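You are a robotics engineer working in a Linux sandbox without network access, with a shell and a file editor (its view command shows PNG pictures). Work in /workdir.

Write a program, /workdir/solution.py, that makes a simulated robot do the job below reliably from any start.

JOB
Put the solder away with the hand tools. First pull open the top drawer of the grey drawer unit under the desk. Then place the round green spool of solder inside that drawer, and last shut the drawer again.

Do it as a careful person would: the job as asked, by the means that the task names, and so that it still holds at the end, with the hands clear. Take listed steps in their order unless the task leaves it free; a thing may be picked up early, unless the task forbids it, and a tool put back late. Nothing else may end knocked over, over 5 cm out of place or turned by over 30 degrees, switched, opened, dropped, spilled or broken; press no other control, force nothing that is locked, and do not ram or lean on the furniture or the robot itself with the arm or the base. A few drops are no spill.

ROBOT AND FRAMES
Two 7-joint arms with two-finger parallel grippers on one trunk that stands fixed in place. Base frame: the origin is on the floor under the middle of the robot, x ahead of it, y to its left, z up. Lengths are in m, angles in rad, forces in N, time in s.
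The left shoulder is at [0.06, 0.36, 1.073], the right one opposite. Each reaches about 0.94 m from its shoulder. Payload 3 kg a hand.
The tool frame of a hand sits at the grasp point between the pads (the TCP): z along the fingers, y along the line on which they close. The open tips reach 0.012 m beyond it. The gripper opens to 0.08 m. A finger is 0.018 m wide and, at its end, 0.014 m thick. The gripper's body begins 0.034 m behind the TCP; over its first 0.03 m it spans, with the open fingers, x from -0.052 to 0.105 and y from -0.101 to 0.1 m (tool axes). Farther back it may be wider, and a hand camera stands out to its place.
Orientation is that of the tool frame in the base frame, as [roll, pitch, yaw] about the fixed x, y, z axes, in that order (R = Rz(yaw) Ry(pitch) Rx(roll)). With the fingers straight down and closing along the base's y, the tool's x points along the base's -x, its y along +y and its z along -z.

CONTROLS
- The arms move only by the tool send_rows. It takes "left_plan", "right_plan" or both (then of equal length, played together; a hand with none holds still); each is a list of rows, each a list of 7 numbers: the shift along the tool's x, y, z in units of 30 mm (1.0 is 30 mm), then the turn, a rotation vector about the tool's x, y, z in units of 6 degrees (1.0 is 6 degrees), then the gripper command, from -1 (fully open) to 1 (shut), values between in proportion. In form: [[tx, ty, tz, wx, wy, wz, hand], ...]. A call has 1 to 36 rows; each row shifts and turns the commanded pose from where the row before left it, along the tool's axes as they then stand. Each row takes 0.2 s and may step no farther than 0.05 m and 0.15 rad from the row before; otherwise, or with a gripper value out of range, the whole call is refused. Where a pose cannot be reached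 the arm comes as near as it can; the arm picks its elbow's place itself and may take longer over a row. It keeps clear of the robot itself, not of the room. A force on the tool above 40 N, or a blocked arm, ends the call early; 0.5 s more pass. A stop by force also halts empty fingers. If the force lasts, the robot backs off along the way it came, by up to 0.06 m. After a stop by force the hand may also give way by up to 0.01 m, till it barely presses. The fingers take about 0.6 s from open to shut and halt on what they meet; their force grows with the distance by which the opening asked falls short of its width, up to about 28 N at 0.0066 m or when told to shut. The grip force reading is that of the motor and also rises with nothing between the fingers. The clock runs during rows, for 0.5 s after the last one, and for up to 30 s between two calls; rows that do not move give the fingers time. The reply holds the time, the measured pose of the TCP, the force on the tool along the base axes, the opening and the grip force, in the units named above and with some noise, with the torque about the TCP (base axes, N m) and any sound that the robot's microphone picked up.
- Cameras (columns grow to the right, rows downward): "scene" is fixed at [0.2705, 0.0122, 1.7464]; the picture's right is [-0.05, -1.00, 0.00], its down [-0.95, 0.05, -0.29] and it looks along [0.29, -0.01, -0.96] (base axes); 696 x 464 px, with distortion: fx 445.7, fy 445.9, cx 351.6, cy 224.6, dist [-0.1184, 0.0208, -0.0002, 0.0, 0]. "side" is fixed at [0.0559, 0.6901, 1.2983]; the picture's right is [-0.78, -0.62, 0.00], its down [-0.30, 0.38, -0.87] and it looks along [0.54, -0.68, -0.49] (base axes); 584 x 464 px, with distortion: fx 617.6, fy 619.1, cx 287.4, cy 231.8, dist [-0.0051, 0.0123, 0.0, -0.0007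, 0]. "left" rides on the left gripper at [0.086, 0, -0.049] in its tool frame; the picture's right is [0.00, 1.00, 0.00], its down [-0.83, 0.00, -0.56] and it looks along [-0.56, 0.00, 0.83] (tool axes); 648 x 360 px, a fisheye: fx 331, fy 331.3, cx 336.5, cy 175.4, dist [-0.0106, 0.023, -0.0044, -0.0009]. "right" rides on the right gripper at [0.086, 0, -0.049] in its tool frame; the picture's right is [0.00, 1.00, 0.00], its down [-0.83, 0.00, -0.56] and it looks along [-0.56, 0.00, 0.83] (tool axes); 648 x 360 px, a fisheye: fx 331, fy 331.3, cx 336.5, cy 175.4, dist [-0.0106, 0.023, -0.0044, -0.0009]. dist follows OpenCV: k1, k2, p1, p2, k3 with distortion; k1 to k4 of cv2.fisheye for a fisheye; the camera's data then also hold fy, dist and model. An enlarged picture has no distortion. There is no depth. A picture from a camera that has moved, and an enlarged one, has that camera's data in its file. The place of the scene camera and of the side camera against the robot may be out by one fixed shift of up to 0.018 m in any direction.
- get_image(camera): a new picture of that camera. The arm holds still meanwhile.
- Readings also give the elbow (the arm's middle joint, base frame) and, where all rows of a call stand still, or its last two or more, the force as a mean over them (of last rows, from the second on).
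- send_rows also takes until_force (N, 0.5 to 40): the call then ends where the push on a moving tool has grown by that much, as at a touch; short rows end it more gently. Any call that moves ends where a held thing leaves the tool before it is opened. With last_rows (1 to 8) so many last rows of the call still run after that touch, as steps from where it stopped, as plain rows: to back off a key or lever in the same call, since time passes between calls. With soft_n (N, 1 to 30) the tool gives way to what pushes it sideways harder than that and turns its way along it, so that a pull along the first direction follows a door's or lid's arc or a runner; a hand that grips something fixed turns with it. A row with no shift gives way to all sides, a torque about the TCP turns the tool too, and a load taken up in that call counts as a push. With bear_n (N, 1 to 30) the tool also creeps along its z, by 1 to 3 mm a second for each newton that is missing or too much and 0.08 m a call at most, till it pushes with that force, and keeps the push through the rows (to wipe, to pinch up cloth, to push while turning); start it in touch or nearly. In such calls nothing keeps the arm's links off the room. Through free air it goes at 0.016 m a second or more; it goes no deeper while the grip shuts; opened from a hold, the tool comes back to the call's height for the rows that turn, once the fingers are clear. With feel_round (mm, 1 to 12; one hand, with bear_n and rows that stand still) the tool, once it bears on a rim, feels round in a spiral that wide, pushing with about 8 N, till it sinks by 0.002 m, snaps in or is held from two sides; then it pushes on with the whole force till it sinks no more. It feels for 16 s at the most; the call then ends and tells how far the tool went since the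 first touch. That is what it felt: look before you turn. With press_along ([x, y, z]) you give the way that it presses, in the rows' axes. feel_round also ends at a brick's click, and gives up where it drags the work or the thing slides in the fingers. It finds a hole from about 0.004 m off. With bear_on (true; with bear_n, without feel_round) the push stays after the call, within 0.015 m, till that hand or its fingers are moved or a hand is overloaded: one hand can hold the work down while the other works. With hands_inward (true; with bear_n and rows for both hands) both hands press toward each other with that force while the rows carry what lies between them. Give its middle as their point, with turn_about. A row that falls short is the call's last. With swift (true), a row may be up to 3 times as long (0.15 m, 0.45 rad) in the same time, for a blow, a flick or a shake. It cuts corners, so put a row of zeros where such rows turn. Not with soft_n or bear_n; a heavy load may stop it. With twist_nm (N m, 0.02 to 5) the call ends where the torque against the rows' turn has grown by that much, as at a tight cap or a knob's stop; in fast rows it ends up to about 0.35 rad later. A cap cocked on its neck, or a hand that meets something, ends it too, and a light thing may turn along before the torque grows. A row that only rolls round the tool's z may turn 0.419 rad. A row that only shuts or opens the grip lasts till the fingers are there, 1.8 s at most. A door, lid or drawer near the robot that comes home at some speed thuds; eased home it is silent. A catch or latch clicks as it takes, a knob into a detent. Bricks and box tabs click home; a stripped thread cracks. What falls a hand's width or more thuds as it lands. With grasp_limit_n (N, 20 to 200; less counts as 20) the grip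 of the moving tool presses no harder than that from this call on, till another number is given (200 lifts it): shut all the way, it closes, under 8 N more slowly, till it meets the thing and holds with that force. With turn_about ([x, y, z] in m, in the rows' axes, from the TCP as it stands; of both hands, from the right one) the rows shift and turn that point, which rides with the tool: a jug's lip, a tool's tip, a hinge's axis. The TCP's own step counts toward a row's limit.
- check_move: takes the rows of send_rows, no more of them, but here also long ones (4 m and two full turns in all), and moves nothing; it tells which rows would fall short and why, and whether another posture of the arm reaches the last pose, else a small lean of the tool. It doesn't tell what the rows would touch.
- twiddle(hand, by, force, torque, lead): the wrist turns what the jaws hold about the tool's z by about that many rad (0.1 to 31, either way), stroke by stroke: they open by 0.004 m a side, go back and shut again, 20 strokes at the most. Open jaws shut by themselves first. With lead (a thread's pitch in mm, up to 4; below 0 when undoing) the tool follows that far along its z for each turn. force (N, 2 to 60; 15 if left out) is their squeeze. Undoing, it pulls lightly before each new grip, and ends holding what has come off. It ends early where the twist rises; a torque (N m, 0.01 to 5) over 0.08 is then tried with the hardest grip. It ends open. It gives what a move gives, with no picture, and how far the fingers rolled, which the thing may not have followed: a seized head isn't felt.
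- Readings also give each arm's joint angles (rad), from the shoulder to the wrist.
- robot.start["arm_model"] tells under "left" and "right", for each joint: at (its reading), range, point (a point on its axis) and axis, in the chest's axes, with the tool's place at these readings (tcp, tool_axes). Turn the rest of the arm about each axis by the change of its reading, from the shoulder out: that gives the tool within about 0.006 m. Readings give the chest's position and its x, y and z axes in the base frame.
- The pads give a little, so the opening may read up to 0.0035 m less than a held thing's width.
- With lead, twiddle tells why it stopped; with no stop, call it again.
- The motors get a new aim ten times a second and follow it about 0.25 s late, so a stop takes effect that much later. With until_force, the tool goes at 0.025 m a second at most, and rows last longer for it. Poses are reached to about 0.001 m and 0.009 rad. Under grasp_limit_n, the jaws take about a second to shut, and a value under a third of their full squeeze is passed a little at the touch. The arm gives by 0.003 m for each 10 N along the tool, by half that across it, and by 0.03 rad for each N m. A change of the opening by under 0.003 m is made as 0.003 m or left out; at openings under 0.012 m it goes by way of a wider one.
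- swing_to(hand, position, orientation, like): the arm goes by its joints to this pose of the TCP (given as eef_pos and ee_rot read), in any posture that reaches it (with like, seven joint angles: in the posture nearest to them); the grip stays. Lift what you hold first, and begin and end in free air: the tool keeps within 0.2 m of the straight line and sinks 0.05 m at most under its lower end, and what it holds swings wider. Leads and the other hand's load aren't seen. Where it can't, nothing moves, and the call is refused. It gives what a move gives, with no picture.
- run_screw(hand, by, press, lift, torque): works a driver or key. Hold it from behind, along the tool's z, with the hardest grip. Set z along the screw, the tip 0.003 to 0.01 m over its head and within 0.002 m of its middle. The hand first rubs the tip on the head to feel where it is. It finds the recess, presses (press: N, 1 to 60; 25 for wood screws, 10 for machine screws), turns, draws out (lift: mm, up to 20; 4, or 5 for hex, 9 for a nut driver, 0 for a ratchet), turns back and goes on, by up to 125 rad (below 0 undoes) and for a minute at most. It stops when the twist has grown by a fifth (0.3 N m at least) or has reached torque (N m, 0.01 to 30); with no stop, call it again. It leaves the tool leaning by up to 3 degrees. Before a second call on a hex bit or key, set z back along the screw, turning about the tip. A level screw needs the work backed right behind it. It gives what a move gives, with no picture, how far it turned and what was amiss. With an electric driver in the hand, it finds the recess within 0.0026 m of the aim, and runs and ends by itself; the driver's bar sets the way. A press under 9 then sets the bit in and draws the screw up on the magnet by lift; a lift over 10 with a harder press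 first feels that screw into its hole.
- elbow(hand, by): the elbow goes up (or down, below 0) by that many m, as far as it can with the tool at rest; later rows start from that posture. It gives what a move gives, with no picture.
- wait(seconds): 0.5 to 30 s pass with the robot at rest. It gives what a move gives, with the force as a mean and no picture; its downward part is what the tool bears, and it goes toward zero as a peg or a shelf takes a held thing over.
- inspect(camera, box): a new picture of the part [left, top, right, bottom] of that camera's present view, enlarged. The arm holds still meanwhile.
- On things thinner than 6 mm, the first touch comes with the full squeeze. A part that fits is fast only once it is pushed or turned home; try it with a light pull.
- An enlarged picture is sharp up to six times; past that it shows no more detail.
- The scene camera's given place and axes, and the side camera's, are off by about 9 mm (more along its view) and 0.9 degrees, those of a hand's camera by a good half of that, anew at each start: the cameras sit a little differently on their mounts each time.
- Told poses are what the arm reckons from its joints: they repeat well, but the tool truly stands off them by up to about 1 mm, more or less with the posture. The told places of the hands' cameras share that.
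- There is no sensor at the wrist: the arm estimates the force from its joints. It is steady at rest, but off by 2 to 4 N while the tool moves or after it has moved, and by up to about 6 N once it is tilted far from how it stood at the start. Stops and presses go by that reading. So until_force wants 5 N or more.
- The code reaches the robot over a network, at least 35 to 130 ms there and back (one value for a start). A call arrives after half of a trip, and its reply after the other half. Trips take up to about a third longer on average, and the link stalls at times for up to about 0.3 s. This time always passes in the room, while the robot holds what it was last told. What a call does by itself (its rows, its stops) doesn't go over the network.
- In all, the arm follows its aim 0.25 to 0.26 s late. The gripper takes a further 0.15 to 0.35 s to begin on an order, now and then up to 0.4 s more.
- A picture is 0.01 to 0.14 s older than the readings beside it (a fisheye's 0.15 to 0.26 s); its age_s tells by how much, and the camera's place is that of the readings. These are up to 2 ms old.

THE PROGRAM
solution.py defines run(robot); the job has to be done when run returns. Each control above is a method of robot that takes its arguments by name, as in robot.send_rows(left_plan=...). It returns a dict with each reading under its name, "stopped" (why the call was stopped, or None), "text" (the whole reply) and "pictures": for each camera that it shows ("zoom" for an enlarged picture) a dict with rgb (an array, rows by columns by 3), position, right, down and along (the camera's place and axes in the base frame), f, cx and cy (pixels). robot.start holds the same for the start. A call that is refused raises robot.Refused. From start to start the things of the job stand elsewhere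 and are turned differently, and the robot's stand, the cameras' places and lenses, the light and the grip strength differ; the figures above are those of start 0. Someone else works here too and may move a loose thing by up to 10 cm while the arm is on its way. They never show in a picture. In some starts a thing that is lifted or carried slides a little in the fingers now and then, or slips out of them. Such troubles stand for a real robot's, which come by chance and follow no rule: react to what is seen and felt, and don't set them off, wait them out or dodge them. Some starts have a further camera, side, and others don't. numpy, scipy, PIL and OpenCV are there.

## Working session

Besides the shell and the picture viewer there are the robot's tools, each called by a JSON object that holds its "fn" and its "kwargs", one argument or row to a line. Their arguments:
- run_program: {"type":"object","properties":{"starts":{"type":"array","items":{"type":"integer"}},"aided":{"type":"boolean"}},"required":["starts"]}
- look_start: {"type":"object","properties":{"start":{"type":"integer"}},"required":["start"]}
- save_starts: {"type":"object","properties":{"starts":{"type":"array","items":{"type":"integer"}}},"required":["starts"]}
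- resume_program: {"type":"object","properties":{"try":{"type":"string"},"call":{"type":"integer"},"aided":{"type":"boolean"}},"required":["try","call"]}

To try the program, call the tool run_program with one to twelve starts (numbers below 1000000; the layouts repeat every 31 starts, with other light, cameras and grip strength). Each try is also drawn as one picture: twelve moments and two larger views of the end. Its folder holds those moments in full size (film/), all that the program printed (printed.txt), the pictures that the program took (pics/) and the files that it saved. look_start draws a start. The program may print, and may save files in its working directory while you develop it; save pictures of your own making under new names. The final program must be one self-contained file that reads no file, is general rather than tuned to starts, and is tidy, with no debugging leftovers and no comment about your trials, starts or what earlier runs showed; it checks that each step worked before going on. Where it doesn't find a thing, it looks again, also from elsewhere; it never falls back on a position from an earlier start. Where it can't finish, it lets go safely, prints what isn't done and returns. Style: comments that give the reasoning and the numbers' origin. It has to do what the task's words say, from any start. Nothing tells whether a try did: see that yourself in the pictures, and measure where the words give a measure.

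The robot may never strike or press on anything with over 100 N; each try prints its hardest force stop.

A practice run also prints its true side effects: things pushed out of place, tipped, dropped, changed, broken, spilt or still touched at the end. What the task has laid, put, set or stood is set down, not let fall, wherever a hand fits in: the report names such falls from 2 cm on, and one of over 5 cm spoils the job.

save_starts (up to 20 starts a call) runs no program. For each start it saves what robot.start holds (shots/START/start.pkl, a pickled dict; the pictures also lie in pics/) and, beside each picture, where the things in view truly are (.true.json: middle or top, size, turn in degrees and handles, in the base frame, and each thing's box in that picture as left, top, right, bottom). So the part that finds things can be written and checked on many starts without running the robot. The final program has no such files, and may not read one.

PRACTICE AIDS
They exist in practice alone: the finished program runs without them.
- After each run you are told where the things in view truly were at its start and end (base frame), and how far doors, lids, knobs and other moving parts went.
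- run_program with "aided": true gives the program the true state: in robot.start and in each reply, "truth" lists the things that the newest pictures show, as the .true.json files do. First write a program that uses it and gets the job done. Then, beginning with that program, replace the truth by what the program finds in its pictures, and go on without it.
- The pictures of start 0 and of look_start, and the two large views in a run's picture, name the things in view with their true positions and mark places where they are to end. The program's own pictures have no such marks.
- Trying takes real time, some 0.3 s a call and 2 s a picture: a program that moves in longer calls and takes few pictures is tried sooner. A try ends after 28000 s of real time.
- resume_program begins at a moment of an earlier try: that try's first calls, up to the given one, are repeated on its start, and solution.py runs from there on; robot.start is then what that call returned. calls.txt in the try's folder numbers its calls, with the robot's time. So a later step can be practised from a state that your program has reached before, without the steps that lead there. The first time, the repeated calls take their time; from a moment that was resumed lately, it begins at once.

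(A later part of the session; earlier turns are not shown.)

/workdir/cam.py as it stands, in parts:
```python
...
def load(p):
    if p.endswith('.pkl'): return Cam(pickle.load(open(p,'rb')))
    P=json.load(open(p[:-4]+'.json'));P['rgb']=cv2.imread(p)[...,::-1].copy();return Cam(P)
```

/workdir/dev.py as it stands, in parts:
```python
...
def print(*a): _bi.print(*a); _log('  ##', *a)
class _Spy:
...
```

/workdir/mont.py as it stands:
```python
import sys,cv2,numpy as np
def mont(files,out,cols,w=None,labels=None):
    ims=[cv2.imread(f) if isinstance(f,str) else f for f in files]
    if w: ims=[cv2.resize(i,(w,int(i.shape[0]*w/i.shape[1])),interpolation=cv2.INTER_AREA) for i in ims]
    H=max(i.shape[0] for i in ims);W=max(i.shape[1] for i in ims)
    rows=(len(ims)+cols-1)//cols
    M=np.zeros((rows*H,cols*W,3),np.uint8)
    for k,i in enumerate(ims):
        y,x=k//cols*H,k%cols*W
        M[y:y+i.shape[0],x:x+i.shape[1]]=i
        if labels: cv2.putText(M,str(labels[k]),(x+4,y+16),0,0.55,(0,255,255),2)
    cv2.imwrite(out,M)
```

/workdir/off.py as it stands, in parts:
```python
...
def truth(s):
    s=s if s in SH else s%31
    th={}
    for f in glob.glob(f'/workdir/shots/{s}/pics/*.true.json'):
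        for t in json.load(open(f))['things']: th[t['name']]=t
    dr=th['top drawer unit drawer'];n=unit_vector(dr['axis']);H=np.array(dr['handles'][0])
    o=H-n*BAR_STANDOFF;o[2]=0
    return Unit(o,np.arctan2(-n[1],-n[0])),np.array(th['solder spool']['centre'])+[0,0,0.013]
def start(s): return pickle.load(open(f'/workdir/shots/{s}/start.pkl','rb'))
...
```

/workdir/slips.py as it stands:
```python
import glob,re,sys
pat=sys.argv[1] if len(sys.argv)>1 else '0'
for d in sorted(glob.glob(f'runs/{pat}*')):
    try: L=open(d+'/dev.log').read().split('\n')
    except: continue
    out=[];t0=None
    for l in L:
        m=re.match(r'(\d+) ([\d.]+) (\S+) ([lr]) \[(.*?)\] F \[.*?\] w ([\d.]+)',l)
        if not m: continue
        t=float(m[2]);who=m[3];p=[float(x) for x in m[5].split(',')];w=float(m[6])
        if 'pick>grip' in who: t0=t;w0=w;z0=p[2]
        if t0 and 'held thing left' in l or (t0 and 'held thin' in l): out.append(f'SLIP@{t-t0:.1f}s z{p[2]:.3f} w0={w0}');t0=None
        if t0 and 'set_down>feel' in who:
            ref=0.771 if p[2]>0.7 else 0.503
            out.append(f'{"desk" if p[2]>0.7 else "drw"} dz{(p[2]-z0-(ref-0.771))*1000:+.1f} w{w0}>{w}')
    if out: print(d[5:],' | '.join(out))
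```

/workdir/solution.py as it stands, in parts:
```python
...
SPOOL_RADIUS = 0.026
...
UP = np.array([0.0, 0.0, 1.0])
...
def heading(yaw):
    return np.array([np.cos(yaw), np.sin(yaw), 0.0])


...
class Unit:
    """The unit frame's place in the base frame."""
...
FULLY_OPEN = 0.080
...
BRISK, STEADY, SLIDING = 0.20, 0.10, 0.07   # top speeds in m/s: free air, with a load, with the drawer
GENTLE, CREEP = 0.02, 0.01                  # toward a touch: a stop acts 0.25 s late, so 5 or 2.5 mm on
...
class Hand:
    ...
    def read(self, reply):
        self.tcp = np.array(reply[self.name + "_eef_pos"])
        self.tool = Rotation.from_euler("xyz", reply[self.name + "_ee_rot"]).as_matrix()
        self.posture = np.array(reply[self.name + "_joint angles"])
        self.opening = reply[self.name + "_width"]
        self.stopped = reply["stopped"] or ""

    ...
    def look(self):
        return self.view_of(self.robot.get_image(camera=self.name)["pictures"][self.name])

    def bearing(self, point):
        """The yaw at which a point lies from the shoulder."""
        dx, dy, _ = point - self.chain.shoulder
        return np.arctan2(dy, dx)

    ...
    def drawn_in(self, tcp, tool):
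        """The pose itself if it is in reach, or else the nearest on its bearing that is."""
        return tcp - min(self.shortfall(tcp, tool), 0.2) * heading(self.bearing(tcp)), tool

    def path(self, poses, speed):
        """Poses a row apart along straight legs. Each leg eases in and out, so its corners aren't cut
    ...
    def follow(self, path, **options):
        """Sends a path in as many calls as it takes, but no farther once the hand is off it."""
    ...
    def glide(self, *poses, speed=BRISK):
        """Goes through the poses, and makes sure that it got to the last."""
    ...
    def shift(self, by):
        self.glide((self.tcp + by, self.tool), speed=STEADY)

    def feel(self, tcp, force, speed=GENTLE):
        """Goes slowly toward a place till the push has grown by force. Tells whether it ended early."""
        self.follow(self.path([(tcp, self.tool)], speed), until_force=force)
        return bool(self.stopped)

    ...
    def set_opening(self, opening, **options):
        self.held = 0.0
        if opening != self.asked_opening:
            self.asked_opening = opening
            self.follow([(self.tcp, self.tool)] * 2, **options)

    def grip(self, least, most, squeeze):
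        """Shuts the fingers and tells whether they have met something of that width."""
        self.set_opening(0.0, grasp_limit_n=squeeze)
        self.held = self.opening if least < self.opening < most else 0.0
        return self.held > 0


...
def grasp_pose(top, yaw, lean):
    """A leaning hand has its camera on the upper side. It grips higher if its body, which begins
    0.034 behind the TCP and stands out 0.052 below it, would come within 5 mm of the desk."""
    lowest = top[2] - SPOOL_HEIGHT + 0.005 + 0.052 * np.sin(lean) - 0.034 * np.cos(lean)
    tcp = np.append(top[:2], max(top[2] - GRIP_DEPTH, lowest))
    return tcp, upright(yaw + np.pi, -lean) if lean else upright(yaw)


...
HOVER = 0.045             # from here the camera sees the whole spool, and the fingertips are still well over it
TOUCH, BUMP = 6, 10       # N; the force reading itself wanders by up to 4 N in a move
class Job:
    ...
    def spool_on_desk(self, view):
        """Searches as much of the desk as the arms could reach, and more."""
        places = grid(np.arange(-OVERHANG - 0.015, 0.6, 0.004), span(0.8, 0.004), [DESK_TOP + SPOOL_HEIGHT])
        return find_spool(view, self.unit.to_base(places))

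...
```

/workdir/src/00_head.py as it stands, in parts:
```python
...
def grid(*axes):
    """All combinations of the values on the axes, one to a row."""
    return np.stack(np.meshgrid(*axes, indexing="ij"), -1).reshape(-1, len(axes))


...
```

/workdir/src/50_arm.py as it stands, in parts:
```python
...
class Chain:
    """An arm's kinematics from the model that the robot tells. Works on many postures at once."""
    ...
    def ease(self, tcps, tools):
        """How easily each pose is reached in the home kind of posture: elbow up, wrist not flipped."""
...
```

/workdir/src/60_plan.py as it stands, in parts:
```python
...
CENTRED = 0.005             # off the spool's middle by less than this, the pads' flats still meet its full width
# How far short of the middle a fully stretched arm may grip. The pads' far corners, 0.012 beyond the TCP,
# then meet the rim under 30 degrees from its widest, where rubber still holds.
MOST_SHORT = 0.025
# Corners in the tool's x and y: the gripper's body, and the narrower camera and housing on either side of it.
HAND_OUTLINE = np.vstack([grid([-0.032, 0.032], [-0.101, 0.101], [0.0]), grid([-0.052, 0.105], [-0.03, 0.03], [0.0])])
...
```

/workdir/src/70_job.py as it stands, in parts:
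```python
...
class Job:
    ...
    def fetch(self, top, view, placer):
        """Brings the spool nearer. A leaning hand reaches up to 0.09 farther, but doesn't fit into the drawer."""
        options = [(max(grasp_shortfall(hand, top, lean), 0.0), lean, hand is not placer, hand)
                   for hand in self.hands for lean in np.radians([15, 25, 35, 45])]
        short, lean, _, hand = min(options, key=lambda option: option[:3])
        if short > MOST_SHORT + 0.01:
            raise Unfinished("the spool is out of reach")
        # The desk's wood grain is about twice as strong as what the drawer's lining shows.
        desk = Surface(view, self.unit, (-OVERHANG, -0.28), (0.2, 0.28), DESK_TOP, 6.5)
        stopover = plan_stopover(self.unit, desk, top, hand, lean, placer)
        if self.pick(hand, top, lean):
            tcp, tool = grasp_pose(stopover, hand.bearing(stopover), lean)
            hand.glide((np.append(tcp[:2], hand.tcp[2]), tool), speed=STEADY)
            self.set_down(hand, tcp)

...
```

```bash
cd /workdir && cat > mkexp.py <<'EOF'
import pickle, sys
s=pickle.load(open('/workdir/shots/163/start.pkl','rb'))
z, back, lean, force = map(float, sys.argv[1:5])
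open('/workdir/exp_resume.py','w').write('''
_MODEL = %r
def run(robot):
    spy = _Spy(robot)
    st = dict(robot.start); st['arm_model'] = _MODEL
    st['pictures'] = {c: robot.get_image(camera=c)['pictures'][c] for c in ('left', 'right', 'scene')}
    spy.start = st
    job = Job(spy)
    job.hands.reverse(); job.hands[1].parked = True
    job.unit = Unit([0.81, -0.08, 0], 0.0)
    hand = job.hands[0]
    top = np.array([0.972, -0.23, 0.776]); lean = np.radians(%f)
    yaw = hand.bearing(top)
    tcp, tool = grasp_pose(top, yaw, lean); tcp[2] = %f
    tcp, tool = hand.drawn_in(tcp, tool)
    tcp = tcp - %f * heading(yaw)
    hand.glide((tcp - tool[:, 2] * HOVER, tool), speed=STEADY)
    hand.feel(tcp, BUMP)
    print('short', np.linalg.norm((top - hand.tcp)[:2]).round(4), 'z', hand.tcp[2], 'q4', hand.posture[3])
    hand.set_opening(0.0, grasp_limit_n=%f); print('width', hand.opening)
    if hand.opening > 0.02:
        hand.shift(UP * 0.002)
        hand.glide((hand.tcp - 0.1 * heading(yaw), tool), speed=STEADY); print('width', hand.opening)
        hand.shift(-UP * 0.002)
    hand.set_opening(FULLY_OPEN)
    hand.shift(-tool[:, 2] * 0.08)
    print('spool', job.spool_on_desk(hand.look()))
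''' % (s['arm_model'], lean, z, back, force))
EOF
python mkexp.py 0.771 0 45 200; cat src/*.py dev.py exp_resume.py > solution.py; grep -h "find_spool" runs/01[45]*/dev.log | head -0
python - <<'EOF'
import glob,re,numpy as np
# every move of the spool by someone else that the logs show
for f in sorted(glob.glob('/workdir/runs/*/dev.log')):
    prev=None
    for l in open(f):
        if 'grip>set_opening' in l and 'pick' in l: prev=None
        m=re.search(r'## find_spool \[(.*)\]',l)
        if m:
            p=np.array(m[1].split(),float)[:2]
            if prev is not None and np.linalg.norm(p-prev)>0.025:
                d=lambda q:(np.linalg.norm(q).round(3), min(np.linalg.norm(q-[0.06,s*0.36]) for s in(-1,1)).round(3))
                print(f[14:-8],prev.round(3),p.round(3),'move',np.linalg.norm(p-prev).round(3),*d(prev),'->',*d(p))
            prev=p
EOF
```

```text
011_start14 [ 0.842 -0.22 ] [ 0.794 -0.201] move 0.052 0.87 0.794 -> 0.819 0.751
011_start14 [ 0.794 -0.201] [ 0.753 -0.184] move 0.045 0.819 0.751 -> 0.775 0.715
011_start17 [ 0.767 -0.039] [ 0.732 -0.08 ] move 0.054 0.768 0.777 -> 0.737 0.728
011_start17 [ 0.732 -0.08 ] [ 0.706 -0.111] move 0.041 0.737 0.728 -> 0.714 0.692
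012_start23 [ 0.796 -0.248] [ 0.792 -0.313] move 0.065 0.833 0.744 -> 0.851 0.733
014_start118 [ 0.823 -0.256] [ 0.83  -0.307] move 0.052 0.862 0.77 -> 0.885 0.772
014_start118 [ 0.83  -0.307] [ 0.836 -0.355] move 0.048 0.885 0.772 -> 0.908 0.776
014_start121 [ 0.773 -0.292] [ 0.802 -0.316] move 0.037 0.827 0.717 -> 0.862 0.744
014_start121 [ 0.802 -0.316] [ 0.841 -0.349] move 0.051 0.862 0.744 -> 0.911 0.781
014_start123 [ 0.7   -0.236] [ 0.699 -0.27 ] move 0.033 0.739 0.652 -> 0.75 0.646
014_start125 [ 0.768 -0.051] [ 0.799 -0.012] move 0.05 0.769 0.772 -> 0.799 0.817
014_start126 [ 0.82  -0.216] [ 0.892 -0.228] move 0.072 0.848 0.773 -> 0.92 0.842
014_start127 [0.814 0.038] [0.892 0.041] move 0.078 0.815 0.82 -> 0.893 0.891
015_start131 [ 0.819 -0.076] [ 0.87 -0.1 ] move 0.057 0.823 0.81 -> 0.876 0.851
015_start132 [ 0.833 -0.313] [ 0.888 -0.303] move 0.056 0.889 0.774 -> 0.938 0.83
015_start136 [0.807 0.333] [0.875 0.398] move 0.094 0.873 0.748 -> 0.962 0.816
027_start189 [0.813 0.039] [0.79 0.11] move 0.075 0.814 0.818 -> 0.797 0.771
027_start318 [ 0.951 -0.325] [ 0.973 -0.229] move 0.098 1.005 0.892 -> 1.0 0.922
027_start349 [ 0.948 -0.328] [ 0.945 -0.235] move 0.093 1.004 0.889 -> 0.974 0.894
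027_start411 [ 0.832 -0.306] [ 0.849 -0.252] move 0.057 0.887 0.774 -> 0.885 0.796
027_start411 [ 0.849 -0.252] [ 0.859 -0.218] move 0.035 0.885 0.796 -> 0.886 0.811
```

{"fn": "resume_program", "kwargs": {
  "try": "027_start318",
  "call": 53
}}

```text
start 318: the program ran to its end; ended at 154 s after 9 calls; force stops 0; side effects: none; picture: runs/028_start318/film.png
truly, at the start (base frame, m): top drawer unit drawer middle [0.955, -0.08, 0.523], slid to 0.0 (shut 0.0, open 0.415); solder spool middle [0.949, -0.326, 0.763], turned -110.0 degrees
truly, at the end (base frame, m): top drawer unit drawer middle [0.583, -0.08, 0.523], slid to 0.3724 (shut 0.0, open 0.415); solder spool middle [0.979, -0.229, 0.763], turned -112.0 degrees; top drawer unit drawer inside top [0.679, -0.08, 0.482], turned -90.0 degrees; green pack plug middle [1.036, -0.277, 0.754], turned 132.0 degrees; green pack plus lead middle [1.065, -0.228, 0.761]; green pack minus lead middle [1.072, -0.23, 0.761]; flight pack middle [1.06, -0.135, 0.768], turned -76.0 degrees; usb stick middle [1.108, -0.358, 0.755], turned 84.0 degrees; usb stick middle [1.143, -0.272, 0.755], turned 97.0 degrees; usb stick middle [1.177, -0.315, 0.755], turned 71.0 degrees; insulating tape middle [0.739, -0.205, 0.492], turned -90.0 degrees; flight pack middle [1.086, 0.085, 0.768], turned 94.0 degrees; voltage checker middle [1.21, -0.01, 0.762], turned -90.0 degrees; hex key middle [0.719, -0.1, 0.485], turned -90.0 degrees; insulating tape middle [0.639, -0.2, 0.492], turned -90.0 degrees; marker pen middle [0.779, 0.0, 0.492], turned -90.0 degrees
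truly, parts that move: top drawer unit drawer slides from 0 (shut) to 415 (open) mm: 0 at the start, 0 to 372.4 on the way, 372.4 at the end; second drawer unit drawer slides from 0 (shut) to 415 (open) mm: 0 at the start, 0 to 0 on the way, 0 at the end; third drawer unit drawer slides from 0 (shut) to 415 (open) mm: 0 at the start, 0 to 0 on the way, 0 at the end; thrust stand throttle turns from 0 (shut) to 180 (open) degrees: 0 at the start, 0 to 0 on the way, 0 at the end
short 0.029 z 0.7702 q4 0.428
width 0.0
spool [ 0.9791 -0.2296  0.776 ]
```

```bash
cd /workdir && python mkexp.py 0.776 0 45 200; cat src/*.py dev.py exp_resume.py > solution.py
```

```text
(no output)
```

{"fn": "resume_program", "kwargs": {
  "try": "027_start318",
  "call": 53
}}

```text
start 318: the program ran to its end; ended at 154 s after 9 calls; force stops 0; side effects: none; picture: runs/029_start318/film.png
truly, at the start (base frame, m): top drawer unit drawer middle [0.955, -0.08, 0.523], slid to 0.0 (shut 0.0, open 0.415); solder spool middle [0.949, -0.326, 0.763], turned -110.0 degrees
truly, at the end (base frame, m): top drawer unit drawer middle [0.583, -0.08, 0.523], slid to 0.3724 (shut 0.0, open 0.415); solder spool middle [0.984, -0.228, 0.763], turned -117.0 degrees; top drawer unit drawer inside top [0.679, -0.08, 0.482], turned -90.0 degrees; green pack plug middle [1.036, -0.277, 0.754], turned 132.0 degrees; green pack plus lead middle [1.065, -0.228, 0.761]; green pack minus lead middle [1.072, -0.23, 0.761]; flight pack middle [1.06, -0.135, 0.768], turned -76.0 degrees; usb stick middle [1.108, -0.358, 0.755], turned 84.0 degrees; usb stick middle [1.143, -0.272, 0.755], turned 97.0 degrees; usb stick middle [1.177, -0.315, 0.755], turned 71.0 degrees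; insulating tape middle [0.739, -0.205, 0.492], turned -90.0 degrees; flight pack middle [1.086, 0.085, 0.768], turned 94.0 degrees; voltage checker middle [1.21, -0.01, 0.762], turned -90.0 degrees; hex key middle [0.719, -0.1, 0.485], turned -90.0 degrees; insulating tape middle [0.639, -0.2, 0.492], turned -90.0 degrees; marker pen middle [0.779, 0.0, 0.492], turned -90.0 degrees
truly, parts that move: top drawer unit drawer slides from 0 (shut) to 415 (open) mm: 0 at the start, 0 to 372.4 on the way, 372.4 at the end; thrust stand throttle turns from 0 (shut) to 180 (open) degrees: 0 at the start, 0 to 0 on the way, 0 at the end
short 0.0278 z 0.7757 q4 0.473
width 0.0
spool [ 0.9841 -0.2281  0.776 ]
```

```bash
cd /workdir && cat > t18.py <<'EOF'
from off import *
s=start(163)
c=Chain(s,'right')
for z in (0.771,0.776,0.781):
  row=[]
  for lean in (35,40,45,50,55,60,65):
    yaw=0.14; _,tool=grasp_pose(np.array([0.97,-0.23,0.776]),yaw,np.radians(lean))
    r=np.arange(0.86,0.92,0.0005)
    t=np.array([c.shoulder*[1,1,0]+x*heading(yaw)+[0,0,z] for x in r])
    e=c.ease(t,[tool]*len(r))
    R=r[e>0.03].max(); th=np.radians(lean)
    # farthest point of the pad (x +-0.009, z up to 0.0089 / 0.012) at the level 0.775
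    best=[]
    for tip in (0.0089,0.012):
        pts=grid(np.linspace(-.009,.009,37),np.linspace(-0.0055,tip,37))
        rad=pts[:,1]*np.sin(th)+pts[:,0]*np.cos(th); up=z-pts[:,1]*np.cos(th)+pts[:,0]*np.sin(th)
        ok=(up<0.776)&(up>0.774)
        best.append(R+rad[ok].max() if ok.any() else np.nan)
    row.append(f'{lean}: {R:.4f}/{best[0]:.4f}/{best[1]:.4f}')
  print(z,' '.join(row))
EOF
python t18.py
```

```text
0.771 35: 0.8860/0.8948/0.8947 40: 0.8910/0.9000/0.9000 45: 0.8935/0.9030/0.9032 50: 0.8940/0.9042/0.9041 55: 0.8920/0.9031/0.9030 60: 0.8875/0.8997/0.9003 65: 0.8800/0.8919/0.8947
0.776 35: 0.8875/0.8997/0.8998 40: 0.8925/0.9051/0.9059 45: 0.8950/0.9073/0.9095 50: 0.8955/0.9068/0.9105 55: 0.8935/0.9042/0.9079 60: 0.8895/0.8997/0.9031 65: 0.8825/0.8923/0.8957
0.781 35: 0.8885/0.8965/0.9019 40: 0.8935/0.9011/0.9062 45: 0.8965/0.9039/0.9082 50: 0.8975/0.9046/0.9089 55: 0.8955/0.9028/0.9065 60: 0.8915/0.8987/0.9024 65: 0.8850/0.8924/0.8959
```

```bash
cd /workdir && cat > mkexp2.py <<'EOF'
import pickle, sys
s=pickle.load(open('/workdir/shots/163/start.pkl','rb'))
open('/workdir/exp_resume.py','w').write('''
_MODEL = %r
def run(robot):
    spy = _Spy(robot)
    st = dict(robot.start); st['arm_model'] = _MODEL
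    st['pictures'] = {c: robot.get_image(camera=c)['pictures'][c] for c in ('left', 'right', 'scene')}
    spy.start = st
    job = Job(spy)
    job.hands.reverse(); job.hands[1].parked = True
    job.unit = Unit([0.81, -0.08, 0], 0.0)
    hand = job.hands[0]
    lean = np.radians(45)
    top = job.spool_on_desk(hand.look())
    for z, short, force in %s:
        yaw = hand.bearing(top)
        tcp, tool = grasp_pose(top, yaw, lean)
        hand.glide((tcp - tool[:, 2] * 0.06, tool), speed=STEADY)
        top = job.spool_on_desk(hand.look())
        yaw = hand.bearing(top)
        tcp, tool = grasp_pose(top, yaw, lean); tcp[2] = z
        tcp = tcp - short * heading(yaw)
        hand.glide((tcp - tool[:, 2] * HOVER, tool), speed=STEADY)
        hand.feel(tcp, BUMP)
        line = f"z {hand.tcp[2]:.4f} short {np.linalg.norm((top - hand.tcp)[:2]):.4f} F {force}"
        hand.set_opening(0.0, grasp_limit_n=force); line += f' width {hand.opening}'
        if hand.opening > 0.02:
            hand.shift(UP * 0.002)
            hand.glide((hand.tcp - 0.06 * heading(yaw), tool), speed=STEADY); line += f' dragged {hand.opening}'
            hand.glide((hand.tcp + 0.05 * heading(yaw), tool), speed=STEADY); line += f' back {hand.opening}'
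            hand.shift(-UP * 0.002)
        hand.set_opening(FULLY_OPEN)
        hand.shift(-tool[:, 2] * 0.06)
        new = job.spool_on_desk(hand.look())
        print(line, 'moved', round((new - top) @ heading(yaw), 4)); top = new
''' % (s['arm_model'], sys.argv[1]))
EOF
python mkexp2.py "[(z, s, f) for s in (0.018, 0.021, 0.023, 0.025, 0.027) for z, f in ((0.771, 200), (0.7755, 200), (0.7755, 20))]"; cat src/*.py dev.py exp_resume.py > solution.py
```

```text
(no output)
```

{"fn": "resume_program", "kwargs": {
  "try": "027_start194",
  "call": 31
}}

```text
start 194: the program ran to its end; ended at 254 s after 136 calls; force stops 0; side effects: none; picture: runs/030_start194/film.png
truly, at the start (base frame, m): top drawer unit drawer middle [0.955, -0.08, 0.523], slid to 0.0 (shut 0.0, open 0.415); solder spool middle [0.949, -0.326, 0.763], turned -110.0 degrees
truly, at the end (base frame, m): top drawer unit drawer middle [0.584, -0.08, 0.523], slid to 0.3709 (shut 0.0, open 0.415); solder spool middle [0.995, -0.331, 0.763], turned -90.0 degrees; top drawer unit drawer inside top [0.68, -0.08, 0.482], turned -90.0 degrees; green pack plug middle [1.036, -0.277, 0.754], turned 132.0 degrees; green pack plus lead middle [1.065, -0.228, 0.761]; green pack minus lead middle [1.072, -0.23, 0.761]; usb stick middle [1.108, -0.358, 0.755], turned 84.0 degrees; usb stick middle [1.143, -0.272, 0.755], turned 97.0 degrees; flight pack middle [1.06, -0.135, 0.768], turned -76.0 degrees; usb stick middle [1.177, -0.315, 0.755], turned 71.0 degrees; insulating tape middle [0.74, -0.205, 0.492], turned -90.0 degrees; thrust stand throttle middle [1.335, -0.318, 0.802], turned to 0.0 degrees (shut 0.0, open 180.0); voltage checker middle [1.21, -0.01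, 0.762], turned -90.0 degrees
truly, parts that move: top drawer unit drawer slides from 0 (shut) to 415 (open) mm: 0 at the start, 0 to 370.9 on the way, 370.9 at the end; second drawer unit drawer slides from 0 (shut) to 415 (open) mm: 0 at the start, 0 to 0 on the way, 0 at the end; third drawer unit drawer slides from 0 (shut) to 415 (open) mm: 0 at the start, 0 to 0 on the way, 0 at the end; thrust stand throttle turns from 0 (shut) to 180 (open) degrees: 0 at the start, 0 to 0 on the way, 0 at the end
z 0.7711 short 0.0192 F 200 width 0.0462 dragged 0.0462 back 0.0462 moved -0.0091
z 0.7748 short 0.0176 F 200 width 0.0498 dragged 0.0498 back 0.0498 moved -0.0104
z 0.7756 short 0.0183 F 20 width 0.0502 dragged 0.0502 back 0.0502 moved -0.0109
z 0.7697 short 0.0217 F 200 width 0.0 moved 0.0129
z 0.7754 short 0.0221 F 200 width 0.0 moved 0.0178
z 0.7750 short 0.0210 F 20 width 0.0 moved 0.0189
z 0.7712 short 0.0239 F 200 width 0.0 moved 0.011
z 0.7802 short 0.0278 F 200 width 0.0 moved 0.0095
z 0.7880 short 0.0357 F 20 width 0.0 moved -0.0014
z 0.7822 short 0.0370 F 200 width 0.0 moved 0.0
z 0.7863 short 0.0355 F 200 width 0.0 moved 0.0003
z 0.7849 short 0.0359 F 20 width 0.0 moved 0.0001
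z 0.7806 short 0.0373 F 200 width 0.0 moved 0.0005
z 0.7840 short 0.0370 F 200 width 0.0 moved 0.0004
z 0.7849 short 0.0369 F 20 width 0.0 moved -0.0009
```

```bash
cd /workdir && for d in runs/*_start8; do echo $d $(ls $d | tr '\n' ' '); grep -h "solder" $d/dev.log 2>/dev/null | grep -o "'solder', \[[^]]*\]" | uniq | tr '\n' ' ' | cut -c1-500; echo; tail -2 $d/printed.txt; done
cat > mkexp3.py <<'EOF'
import pickle, sys
s=pickle.load(open('/workdir/shots/163/start.pkl','rb'))
open('/workdir/exp_resume.py','w').write('''
_MODEL = %r
def run(robot):
    spy = _Spy(robot)
    st = dict(robot.start); st['arm_model'] = _MODEL
    st['pictures'] = {c: robot.get_image(camera=c)['pictures'][c] for c in ('left', 'right', 'scene')}
    spy.start = st
    job = Job(spy)
    job.hands.reverse(); job.hands[1].parked = True
    job.unit = Unit([0.81, -0.08, 0], 0.0)
    hand = job.hands[0]
    lean = np.radians(50)
    top = job.spool_on_desk(hand.look())
    for inside, press in %s:
        yaw = hand.bearing(top)
        _, tool = grasp_pose(top, yaw, lean)
        corner = tool[:, 2] * 0.012 + tool[:, 0] * 0.009 * -np.sign(tool[2, 0])
        tcp = top - heading(yaw) * (SPOOL_RADIUS - inside) - corner
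        tcp, tool = hand.drawn_in(tcp, tool)
        hand.set_opening(0.0)
        hand.glide((tcp + UP * 0.01, tool), speed=STEADY)
        hit = hand.feel(tcp - UP * 0.006, TOUCH, CREEP)
        line = f"hit {hit} dz {hand.tcp[2] - tcp[2]:.4f} inside {SPOOL_RADIUS - (top - hand.tcp - corner) @ heading(yaw):.4f}"
        a = hand.tcp - UP * press
        hand.follow(hand.path([(a, tool), (a - 0.025 * heading(yaw), tool)], GENTLE))
        line += f" F {spy.last['right_force']} {hand.stopped}"
        hand.shift(UP * 0.01)
        hand.set_opening(FULLY_OPEN)
        hand.shift(-tool[:, 2] * 0.06)
        new = job.spool_on_desk(hand.look())
        print(line, 'moved', None if new is None else round((new - top) @ heading(yaw), 4))
        if new is None: break
        top = new
''' % (s['arm_model'], sys.argv[1]))
EOF
python mkexp3.py "[(0.006, 0.0005), (0.006, 0.001), (0.006, 0.0005), (0.004, 0.001), (0.012, 0.002)]"; cat src/*.py dev.py exp_resume.py > solution.py
```

```text
runs/003_start8 pics

runs/006_start8 calls.txt dev.log film film.png pics printed.txt rec.pkl solution.py

Not done: the right hand fell short of its aim (out of reach)
runs/008_start8 calls.txt dev.log film film.png pics printed.txt rec.pkl solution.py

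margin 0.010047916631145975 0.010047916631145975
Not done: the spool is out of reachtail: cannot open 'runs/003_start8/printed.txt' for reading: No such file or directory
```

{"fn": "resume_program", "kwargs": {
  "try": "027_start318",
  "call": 53
}}

```text
start 318: the program ran to its end; ended at 214 s after 44 calls; force stops 0; side effects: none; picture: runs/031_start318/film.png
truly, at the start (base frame, m): top drawer unit drawer middle [0.955, -0.08, 0.523], slid to 0.0 (shut 0.0, open 0.415); solder spool middle [0.949, -0.326, 0.763], turned -110.0 degrees
truly, at the end (base frame, m): top drawer unit drawer middle [0.583, -0.08, 0.523], slid to 0.3724 (shut 0.0, open 0.415); solder spool middle [0.972, -0.23, 0.763], turned -115.0 degrees; top drawer unit drawer inside top [0.679, -0.08, 0.482], turned -90.0 degrees; green pack plug middle [1.036, -0.277, 0.754], turned 132.0 degrees; green pack plus lead middle [1.065, -0.228, 0.761]; green pack minus lead middle [1.072, -0.23, 0.761]; flight pack middle [1.06, -0.135, 0.768], turned -76.0 degrees; usb stick middle [1.108, -0.358, 0.755], turned 84.0 degrees; usb stick middle [1.143, -0.272, 0.755], turned 97.0 degrees; usb stick middle [1.177, -0.315, 0.755], turned 71.0 degrees; insulating tape middle [0.739, -0.205, 0.492], turned -90.0 degrees; flight pack middle [1.086, 0.085, 0.768], turned 94.0 degrees; voltage checker middle [1.21, -0.01, 0.762], turned -90.0 degrees; hex key middle [0.719, -0.1, 0.485], turned -90.0 degrees; insulating tape middle [0.639, -0.2, 0.492], turned -90.0 degrees; marker pen middle [0.779, 0.0, 0.492], turned -90.0 degrees
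truly, parts that move: top drawer unit drawer slides from 0 (shut) to 415 (open) mm: 0 at the start, 0 to 372.4 on the way, 372.4 at the end; thrust stand throttle turns from 0 (shut) to 180 (open) degrees: 0 at the start, 0 to 0 on the way, 0 at the end
hit True dz -0.0000 inside 0.0075 F [0.4, 0.3, 0.0]  moved -0.0002
hit True dz -0.0000 inside 0.0064 F [-1.4, 0.4, 0.9]  moved 0.0005
hit True dz -0.0000 inside 0.0069 F [-1.8, -0.2, -0.4]  moved -0.0007
hit True dz -0.0000 inside 0.0048 F [0.8, -2.0, 0.1]  moved -0.0002
hit True dz 0.0001 inside 0.0083 F [-1.1, -0.3, 0.7]  moved 0.0003
```

```bash
cd /workdir && grep -n -i "spool\|solder" runs/008_start8/dev.log | cut -c1-200 | tail -8; cat runs/008_start8/printed.txt | tail; python - <<'EOF'
from off import *
for s in range(31):
    try: U,top=truth(s)
    except Exception as e: print(s,e); continue
    print(s, top[:2].round(3), min(np.linalg.norm(top[:2]-[0.06,k*0.36]) for k in (-1,1)).round(3), end=' | ')
EOF
```

```text
37:30 stow_spool>fetch>pick>look get_image right
38:  ## spool [ 0.9484 -0.3263  0.776 ]
39:31 70.9 stow_spool>fetch>pick>glide r [0.9163, -0.3271, 0.8024] F [-1.2, 0.4, 0.0] w 0.0797 q [-0.26, 1.28, 0.38, 1.04, -1.16, 0.14, -2.38]  
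40:32 stow_spool>fetch>pick>look get_image right
41:  ## spool [ 0.9869 -0.2509  0.776 ]
42:33 77.7 stow_spool>look_from>travel>glide r [0.7707, -0.1294, 0.9509] F [0.0, -0.4, -1.1] w 0.0797 q [0.16, 0.7, 0.21, 1.4, -0.2, 0.97, 0.42]  
43:34 stow_spool>look_from>look get_image right
46:  ## Not done: the spool is out of reach
step 1.7673032
pull 0.37 0.3710000000000003
survey [ 0.9482 -0.324   0.776 ]
margin 0.010047916631145975 0.010047916631145975
fetch right 45.0 [ 0.8098 -0.3088  0.776 ]
spool [ 0.9484 -0.3263  0.776 ]
spool [ 0.9869 -0.2509  0.776 ]
survey [ 0.9873 -0.2494  0.776 ]
margin 0.010047916631145975 0.010047916631145975
Not done: the spool is out of reach
0 [0.822 0.005] 0.841 | 1 [ 0.753 -0.069] 0.752 | 2 [ 0.819 -0.216] 0.773 | 3 [0.813 0.038] 0.819 | 4 [ 0.76  -0.093] 0.749 | 5 [ 0.769 -0.122] 0.748 | 6 [ 0.78  -0.217] 0.734 | 7 [ 0.82  -0.076] 0.811 | 8 [ 0.949 -0.326] 0.89 | 9 [ 0.769 -0.089] 0.759 | 10 [ 0.448 -0.708] 0.521 | 11 [ 0.733 -0.291] 0.677 | 12 [0.807 0.334] 0.747 | 13 [ 0.743 -0.128] 0.721 | 14 [ 0.841 -0.22 ] 0.793 | 15 [ 0.842 -0.319] 0.783 | 16 [ 0.718 -0.107] 0.705 | 17 [ 0.852 -0.052] 0.85 | 18 [ 0.702 -0.179] 0.667 | 19 [ 0.842 -0.013] 0.856 | 20 [ 0.786 -0.164] 0.752 | 21 [ 0.85  -0.265] 0.796 | 22 [ 0.844 -0.318] 0.785 | 23 [ 0.796 -0.247] 0.745 | 24 [0.861 0.02 ] 0.87 | 25 [ 0.9   -0.225] 0.851 | 26 [ 0.701 -0.16 ] 0.671 | 27 [ 0.809 -0.328] 0.75 | 28 [ 0.773 -0.292] 0.716 | 29 [ 0.72  -0.354] 0.66 | 30 [ 0.7   -0.211] 0.657 | 
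```

```bash
cd /workdir && python - <<'EOF'
p='/workdir/src/60_plan.py'
s=open(p).read()
old=s[s.index("# How far short of the middle"):s.index("# Corners in the tool's x and y")]
new='''# How far short of the middle a fully stretched arm may grip. The pads' far corners, 0.012 beyond the TCP,
# then meet the rim 23 degrees from its widest; at a steeper angle they would squeeze the spool away.
MOST_SHORT = 0.022
'''
open(p,'w').write(s.replace(old,new))
p='/workdir/src/70_job.py'
s=open(p).read()
old='''        if short > MOST_SHORT + 0.01:
'''
new='''        if short > MOST_SHORT + 0.02:    # a centimetre was to spare, and a look from afar may be out by another
'''
assert old in s
open(p,'w').write(s.replace(old,new))
EOF
cat src/*.py dev.py > solution.py; python -m py_compile solution.py; python -c "print([31*14+k for k in (0,17,19,21,24,25)]+[31*15+k for k in (0,17,19,21,24,25)])"
```

```text
[434, 451, 453, 455, 458, 459, 465, 482, 484, 486, 489, 490]
```

{"fn": "run_program", "kwargs": {
  "starts": [434,451,453,455,458,459,465,482,484,486,489,490]
}}

```text
start 434: the program ran to its end; ended at 214 s after 91 calls; force stops 0; side effects: none; picture: runs/032_start434/film.png
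truly, at the start (base frame, m): top drawer unit drawer middle [0.905, -0.03, 0.523], slid to 0.0 (shut 0.0, open 0.415); solder spool middle [0.822, 0.005, 0.763], turned -99.0 degrees
truly, at the end (base frame, m): top drawer unit drawer middle [0.905, -0.03, 0.523], slid to -0.0 (shut 0.0, open 0.415); solder spool middle [0.921, -0.079, 0.495], turned -82.0 degrees
truly, parts that move: top drawer unit drawer slides from 0 (shut) to 415 (open) mm: 0 at the start, 0 to 371.1 on the way, -0 at the end; second drawer unit drawer slides from 0 (shut) to 415 (open) mm: 0 at the start, 0 to 0 on the way, 0 at the end; third drawer unit drawer slides from 0 (shut) to 415 (open) mm: 0 at the start, 0 to 0 on the way, 0 at the end
Done: the spool is in the top drawer, and the drawer is shut.

start 451: the program ran to its end; ended at 203 s after 87 calls; force stops 0; side effects: none; picture: runs/032_start451/film.png
truly, at the start (base frame, m): top drawer unit drawer middle [0.855, 0.02, 0.523], slid to 0.0 (shut 0.0, open 0.415); solder spool middle [0.852, -0.052, 0.763], turned 44.0 degrees; blue pack plug middle [0.955, 0.332, 0.754], turned 24.0 degrees; blue pack minus lead middle [0.971, 0.274, 0.761]; blue pack plus lead middle [0.978, 0.276, 0.761]; orange pack plus lead middle [0.958, 0.434, 0.761]; orange pack minus lead middle [0.965, 0.436, 0.761]; flight pack middle [0.986, 0.185, 0.768], turned 94.0 degrees; green pack plug middle [0.936, -0.177, 0.754], turned 132.0 degrees; orange pack plug middle [0.991, 0.384, 0.754], turned -139.0 degrees
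truly, at the end (base frame, m): top drawer unit drawer middle [0.855, 0.02, 0.523], slid to -0.0 (shut 0.0, open 0.415); solder spool middle [0.865, -0.031, 0.495], turned 15.0 degrees
truly, parts that move: top drawer unit drawer slides from 0 (shut) to 415 (open) mm: 0 at the start, 0 to 371.3 on the way, -0 at the end; second drawer unit drawer slides from 0 (shut) to 415 (open) mm: 0 at the start, 0 to 0 on the way, 0 at the end; third drawer unit drawer slides from 0 (shut) to 415 (open) mm: 0 at the start, 0 to 0 on the way, 0 at the end
Done: the spool is in the top drawer, and the drawer is shut.

start 453: the program ran to its end; ended at 195 s after 85 calls; force stops 1, the hardest at 40 N; side effects: none; picture: runs/032_start453/film.png
truly, at the start (base frame, m): top drawer unit drawer middle [0.905, -0.03, 0.523], slid to 0.0 (shut 0.0, open 0.415); solder spool middle [0.842, -0.013, 0.763], turned -166.0 degrees
truly, at the end (base frame, m): top drawer unit drawer middle [0.905, -0.03, 0.523], slid to -0.0 (shut 0.0, open 0.415); solder spool middle [0.919, -0.076, 0.495], turned 160.0 degrees
truly, parts that move: top drawer unit drawer slides from 0 (shut) to 415 (open) mm: 0 at the start, 0 to 371.7 on the way, -0 at the end; second drawer unit drawer slides from 0 (shut) to 415 (open) mm: 0 at the start, 0 to 0 on the way, 0 at the end; third drawer unit drawer slides from 0 (shut) to 415 (open) mm: 0 at the start, 0 to 0 on the way, 0 at the end
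Done: the spool is in the top drawer, and the drawer is shut.

start 455: the program ran to its end; ended at 212 s after 87 calls; force stops 0; side effects: none; picture: runs/032_start455/film.png
truly, at the start (base frame, m): top drawer unit drawer middle [0.905, 0.02, 0.523], slid to 0.0 (shut 0.0, open 0.415); solder spool middle [0.85, -0.265, 0.763], turned 14.0 degrees
truly, at the end (base frame, m): top drawer unit drawer middle [0.905, 0.02, 0.523], slid to -0.0 (shut 0.0, open 0.415); solder spool middle [0.916, -0.035, 0.495], turned -3.0 degrees
truly, parts that move: top drawer unit drawer slides from 0 (shut) to 415 (open) mm: 0 at the start, 0 to 371.4 on the way, -0 at the end; second drawer unit drawer slides from 0 (shut) to 415 (open) mm: 0 at the start, 0 to 0 on the way, 0 at the end; third drawer unit drawer slides from 0 (shut) to 415 (open) mm: 0 at the start, 0 to 0 on the way, 0 at the end; thrust stand throttle turns from 0 (shut) to 180 (open) degrees: 0 at the start, 0 to 0 on the way, 0 at the end
Done: the spool is in the top drawer, and the drawer is shut.

start 458: the program ran to its end; ended at 200 s after 85 calls; force stops 0; side effects: none; picture: runs/032_start458/film.png
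truly, at the start (base frame, m): top drawer unit drawer middle [0.905, 0.02, 0.523], slid to 0.0 (shut 0.0, open 0.415); solder spool middle [0.861, 0.02, 0.763], turned 80.0 degrees
truly, at the end (base frame, m): top drawer unit drawer middle [0.905, 0.02, 0.523], slid to -0.0 (shut 0.0, open 0.415); solder spool middle [0.915, -0.032, 0.495], turned 92.0 degrees
truly, parts that move: top drawer unit drawer slides from 0 (shut) to 415 (open) mm: 0 at the start, 0 to 371.5 on the way, -0 at the end; second drawer unit drawer slides from 0 (shut) to 415 (open) mm: 0 at the start, 0 to 0 on the way, 0 at the end; third drawer unit drawer slides from 0 (shut) to 415 (open) mm: 0 at the start, 0 to 0 on the way, 0 at the end
Done: the spool is in the top drawer, and the drawer is shut.

start 459: the program ran to its end; ended at 195 s after 85 calls; force stops 0; side effects: none; picture: runs/032_start459/film.png
truly, at the start (base frame, m): top drawer unit drawer middle [0.905, -0.08, 0.523], slid to 0.0 (shut 0.0, open 0.415); solder spool middle [0.9, -0.225, 0.763], turned 150.0 degrees
truly, at the end (base frame, m): top drawer unit drawer middle [0.905, -0.08, 0.523], slid to -0.0 (shut 0.0, open 0.415); solder spool middle [0.916, -0.133, 0.495], turned 125.0 degrees
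truly, parts that move: top drawer unit drawer slides from 0 (shut) to 415 (open) mm: 0 at the start, 0 to 369 on the way, -0 at the end; second drawer unit drawer slides from 0 (shut) to 415 (open) mm: 0 at the start, 0 to 0 on the way, 0 at the end; third drawer unit drawer slides from 0 (shut) to 415 (open) mm: 0 at the start, 0 to 0 on the way, 0 at the end; thrust stand throttle turns from 0 (shut) to 180 (open) degrees: 0 at the start, 0 to 0 on the way, 0 at the end
Done: the spool is in the top drawer, and the drawer is shut.

start 465: the program ran to its end; ended at 251 s after 105 calls; force stops 1, the hardest at 40 N; side effects: none; picture: runs/032_start465/film.png
truly, at the start (base frame, m): top drawer unit drawer middle [0.905, -0.03, 0.523], slid to 0.0 (shut 0.0, open 0.415); solder spool middle [0.822, 0.005, 0.763], turned -99.0 degrees
truly, at the end (base frame, m): top drawer unit drawer middle [0.905, -0.03, 0.523], slid to -0.0 (shut 0.0, open 0.415); solder spool middle [0.922, -0.08, 0.495], turned -84.0 degrees
truly, parts that move: top drawer unit drawer slides from 0 (shut) to 415 (open) mm: 0 at the start, 0 to 373.2 on the way, -0 at the end; second drawer unit drawer slides from 0 (shut) to 415 (open) mm: 0 at the start, 0 to 0 on the way, 0 at the end; third drawer unit drawer slides from 0 (shut) to 415 (open) mm: 0 at the start, 0 to 0 on the way, 0 at the end
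Done: the spool is in the top drawer, and the drawer is shut.

start 482: the program ran to its end; ended at 235 s after 97 calls; force stops 0; side effects: none; picture: runs/032_start482/film.png
truly, at the start (base frame, m): top drawer unit drawer middle [0.855, 0.02, 0.523], slid to 0.0 (shut 0.0, open 0.415); solder spool middle [0.852, -0.052, 0.763], turned 44.0 degrees
truly, at the end (base frame, m): top drawer unit drawer middle [0.855, 0.02, 0.523], slid to -0.0 (shut 0.0, open 0.415); solder spool middle [0.869, -0.033, 0.495], turned 57.0 degrees
truly, parts that move: top drawer unit drawer slides from 0 (shut) to 415 (open) mm: 0 at the start, 0 to 371.1 on the way, -0 at the end; second drawer unit drawer slides from 0 (shut) to 415 (open) mm: 0 at the start, 0 to 0 on the way, 0 at the end; third drawer unit drawer slides from 0 (shut) to 415 (open) mm: 0 at the start, 0 to 0 on the way, 0 at the end
Done: the spool is in the top drawer, and the drawer is shut.

start 484: the program ran to its end; ended at 198 s after 85 calls; force stops 0; side effects: none; picture: runs/032_start484/film.png
truly, at the start (base frame, m): top drawer unit drawer middle [0.905, -0.03, 0.523], slid to 0.0 (shut 0.0, open 0.415); solder spool middle [0.842, -0.013, 0.763], turned -166.0 degrees; green pack plug middle [0.986, -0.227, 0.754], turned 132.0 degrees
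truly, at the end (base frame, m): top drawer unit drawer middle [0.905, -0.03, 0.523], slid to -0.0 (shut 0.0, open 0.415); solder spool middle [0.918, -0.084, 0.495], turned 159.0 degrees
truly, parts that move: top drawer unit drawer slides from 0 (shut) to 415 (open) mm: 0 at the start, 0 to 371.6 on the way, -0 at the end; second drawer unit drawer slides from 0 (shut) to 415 (open) mm: 0 at the start, 0 to 0 on the way, 0 at the end; third drawer unit drawer slides from 0 (shut) to 415 (open) mm: 0 at the start, 0 to 0 on the way, 0 at the end
Done: the spool is in the top drawer, and the drawer is shut.

start 486: the program ran to its end; ended at 204 s after 87 calls; force stops 0; side effects: none; picture: runs/032_start486/film.png
truly, at the start (base frame, m): top drawer unit drawer middle [0.905, 0.02, 0.523], slid to 0.0 (shut 0.0, open 0.415); solder spool middle [0.85, -0.265, 0.763], turned 14.0 degrees
truly, at the end (base frame, m): top drawer unit drawer middle [0.905, 0.02, 0.523], slid to -0.0 (shut 0.0, open 0.415); solder spool middle [0.917, -0.029, 0.495], turned -1.0 degrees
truly, parts that move: top drawer unit drawer slides from 0 (shut) to 415 (open) mm: 0 at the start, 0 to 370.1 on the way, -0 at the end; second drawer unit drawer slides from 0 (shut) to 415 (open) mm: 0 at the start, 0 to 0 on the way, 0 at the end; third drawer unit drawer slides from 0 (shut) to 415 (open) mm: 0 at the start, 0 to 0 on the way, 0 at the end; thrust stand throttle turns from 0 (shut) to 180 (open) degrees: 0 at the start, 0 to 0 on the way, 0 at the end
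Done: the spool is in the top drawer, and the drawer is shut.

start 489: the program ran to its end; ended at 204 s after 85 calls; force stops 0; side effects: none; picture: runs/032_start489/film.png
truly, at the start (base frame, m): top drawer unit drawer middle [0.905, 0.02, 0.523], slid to 0.0 (shut 0.0, open 0.415); solder spool middle [0.861, 0.02, 0.763], turned 80.0 degrees
truly, at the end (base frame, m): top drawer unit drawer middle [0.905, 0.02, 0.523], slid to -0.0 (shut 0.0, open 0.415); solder spool middle [0.919, -0.032, 0.495], turned 92.0 degrees
truly, parts that move: top drawer unit drawer slides from 0 (shut) to 415 (open) mm: 0 at the start, 0 to 371.5 on the way, -0 at the end; second drawer unit drawer slides from 0 (shut) to 415 (open) mm: 0 at the start, 0 to 0 on the way, 0 at the end; third drawer unit drawer slides from 0 (shut) to 415 (open) mm: 0 at the start, 0 to 0 on the way, 0 at the end
Done: the spool is in the top drawer, and the drawer is shut.

start 490: the program ran to its end; ended at 270 s after 113 calls; force stops 0; side effects: none; picture: runs/032_start490/film.png
truly, at the start (base frame, m): top drawer unit drawer middle [0.905, -0.08, 0.523], slid to 0.0 (shut 0.0, open 0.415); solder spool middle [0.9, -0.225, 0.763], turned 150.0 degrees
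truly, at the end (base frame, m): top drawer unit drawer middle [0.905, -0.08, 0.523], slid to -0.0 (shut 0.0, open 0.415); solder spool middle [0.92, -0.13, 0.495], turned 125.0 degrees
truly, parts that move: top drawer unit drawer slides from 0 (shut) to 415 (open) mm: 0 at the start, 0 to 371 on the way, -0 at the end; second drawer unit drawer slides from 0 (shut) to 415 (open) mm: 0 at the start, 0 to 0 on the way, 0 at the end; third drawer unit drawer slides from 0 (shut) to 415 (open) mm: 0 at the start, 0 to 0 on the way, 0 at the end; thrust stand throttle turns from 0 (shut) to 180 (open) degrees: 0 at the start, 0 to 0 on the way, 0 at the end
Done: the spool is in the top drawer, and the drawer is shut.
```

```bash
cd /workdir && cat > odd.sh <<'EOF'
#!/bin/sh
for d in runs/$1*; do echo "${d#runs/}: $(grep '!!\|passed its limit\|REFUSED\|unflip>swing\|rise>glide\|out of reach, app' $d/dev.log | sed 's/^[0-9]* [0-9.]* //; s/ [lr] \[.*passed its limit.*/ LIMIT/; s/ [lr] \[.*out of reach, app.*/ SHORT/; s/ [lr] \[.*//; s/.*>\([a-z_]*>[a-z_]*>[a-z_]*\)/\1/' | cut -c1-70 | tr '\n' ';')"; done
EOF
chmod +x odd.sh; ./odd.sh $(ls runs | tail -1 | cut -c1-3); python slips.py $(ls runs | tail -1 | cut -c1-3)
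```

```text
032_start434: 
032_start451: 
032_start453: shut_drawer>push_handle>feel LIMIT;
032_start455: 
032_start458: 
032_start459: 
032_start465: !! Dropped the left hand lost its hold;shut_drawer>push_handle>feel LIMIT;
032_start482: travel>unflip>swing;
032_start484: 
032_start486: 
032_start489: 
032_start490: !! Dropped the right hand lost its hold;!! Dropped the right hand lost its hold;
032_start434 desk dz+2.9 w0.0485>0.0488 | drw dz+0.4 w0.051>0.0508
032_start451 desk dz-0.2 w0.0514>0.0514 | drw dz+0.8 w0.0508>0.0508
032_start453 desk dz+0.2 w0.0511>0.0511 | drw dz+0.8 w0.0503>0.0503
032_start455 desk dz+0.0 w0.051>0.051 | drw dz+0.9 w0.0507>0.0507
032_start458 desk dz-0.2 w0.0509>0.0509 | drw dz+0.6 w0.0508>0.0508
032_start459 desk dz+0.0 w0.0512>0.0512 | drw dz+3.6 w0.0508>0.0505
032_start465 desk dz-0.3 w0.0428>0.0425 | SLIP@3.1s z0.797 w0=0.0508 | drw dz+0.8 w0.0515>0.0512
032_start482 desk dz+0.0 w0.0508>0.0508 | drw dz+0.6 w0.0506>0.0506
032_start484 desk dz-0.1 w0.0508>0.0508 | drw dz+0.3 w0.0508>0.0508
032_start486 desk dz+0.3 w0.0508>0.0508 | drw dz+3.2 w0.0505>0.0505
032_start489 desk dz-0.1 w0.051>0.051 | drw dz+0.4 w0.0512>0.0512
032_start490 SLIP@1.7s z0.795 w0=0.0508 | SLIP@1.2s z0.796 w0=0.0508 | desk dz+0.3 w0.0505>0.0505 | drw dz+4.2 w0.0505>0.0505
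```

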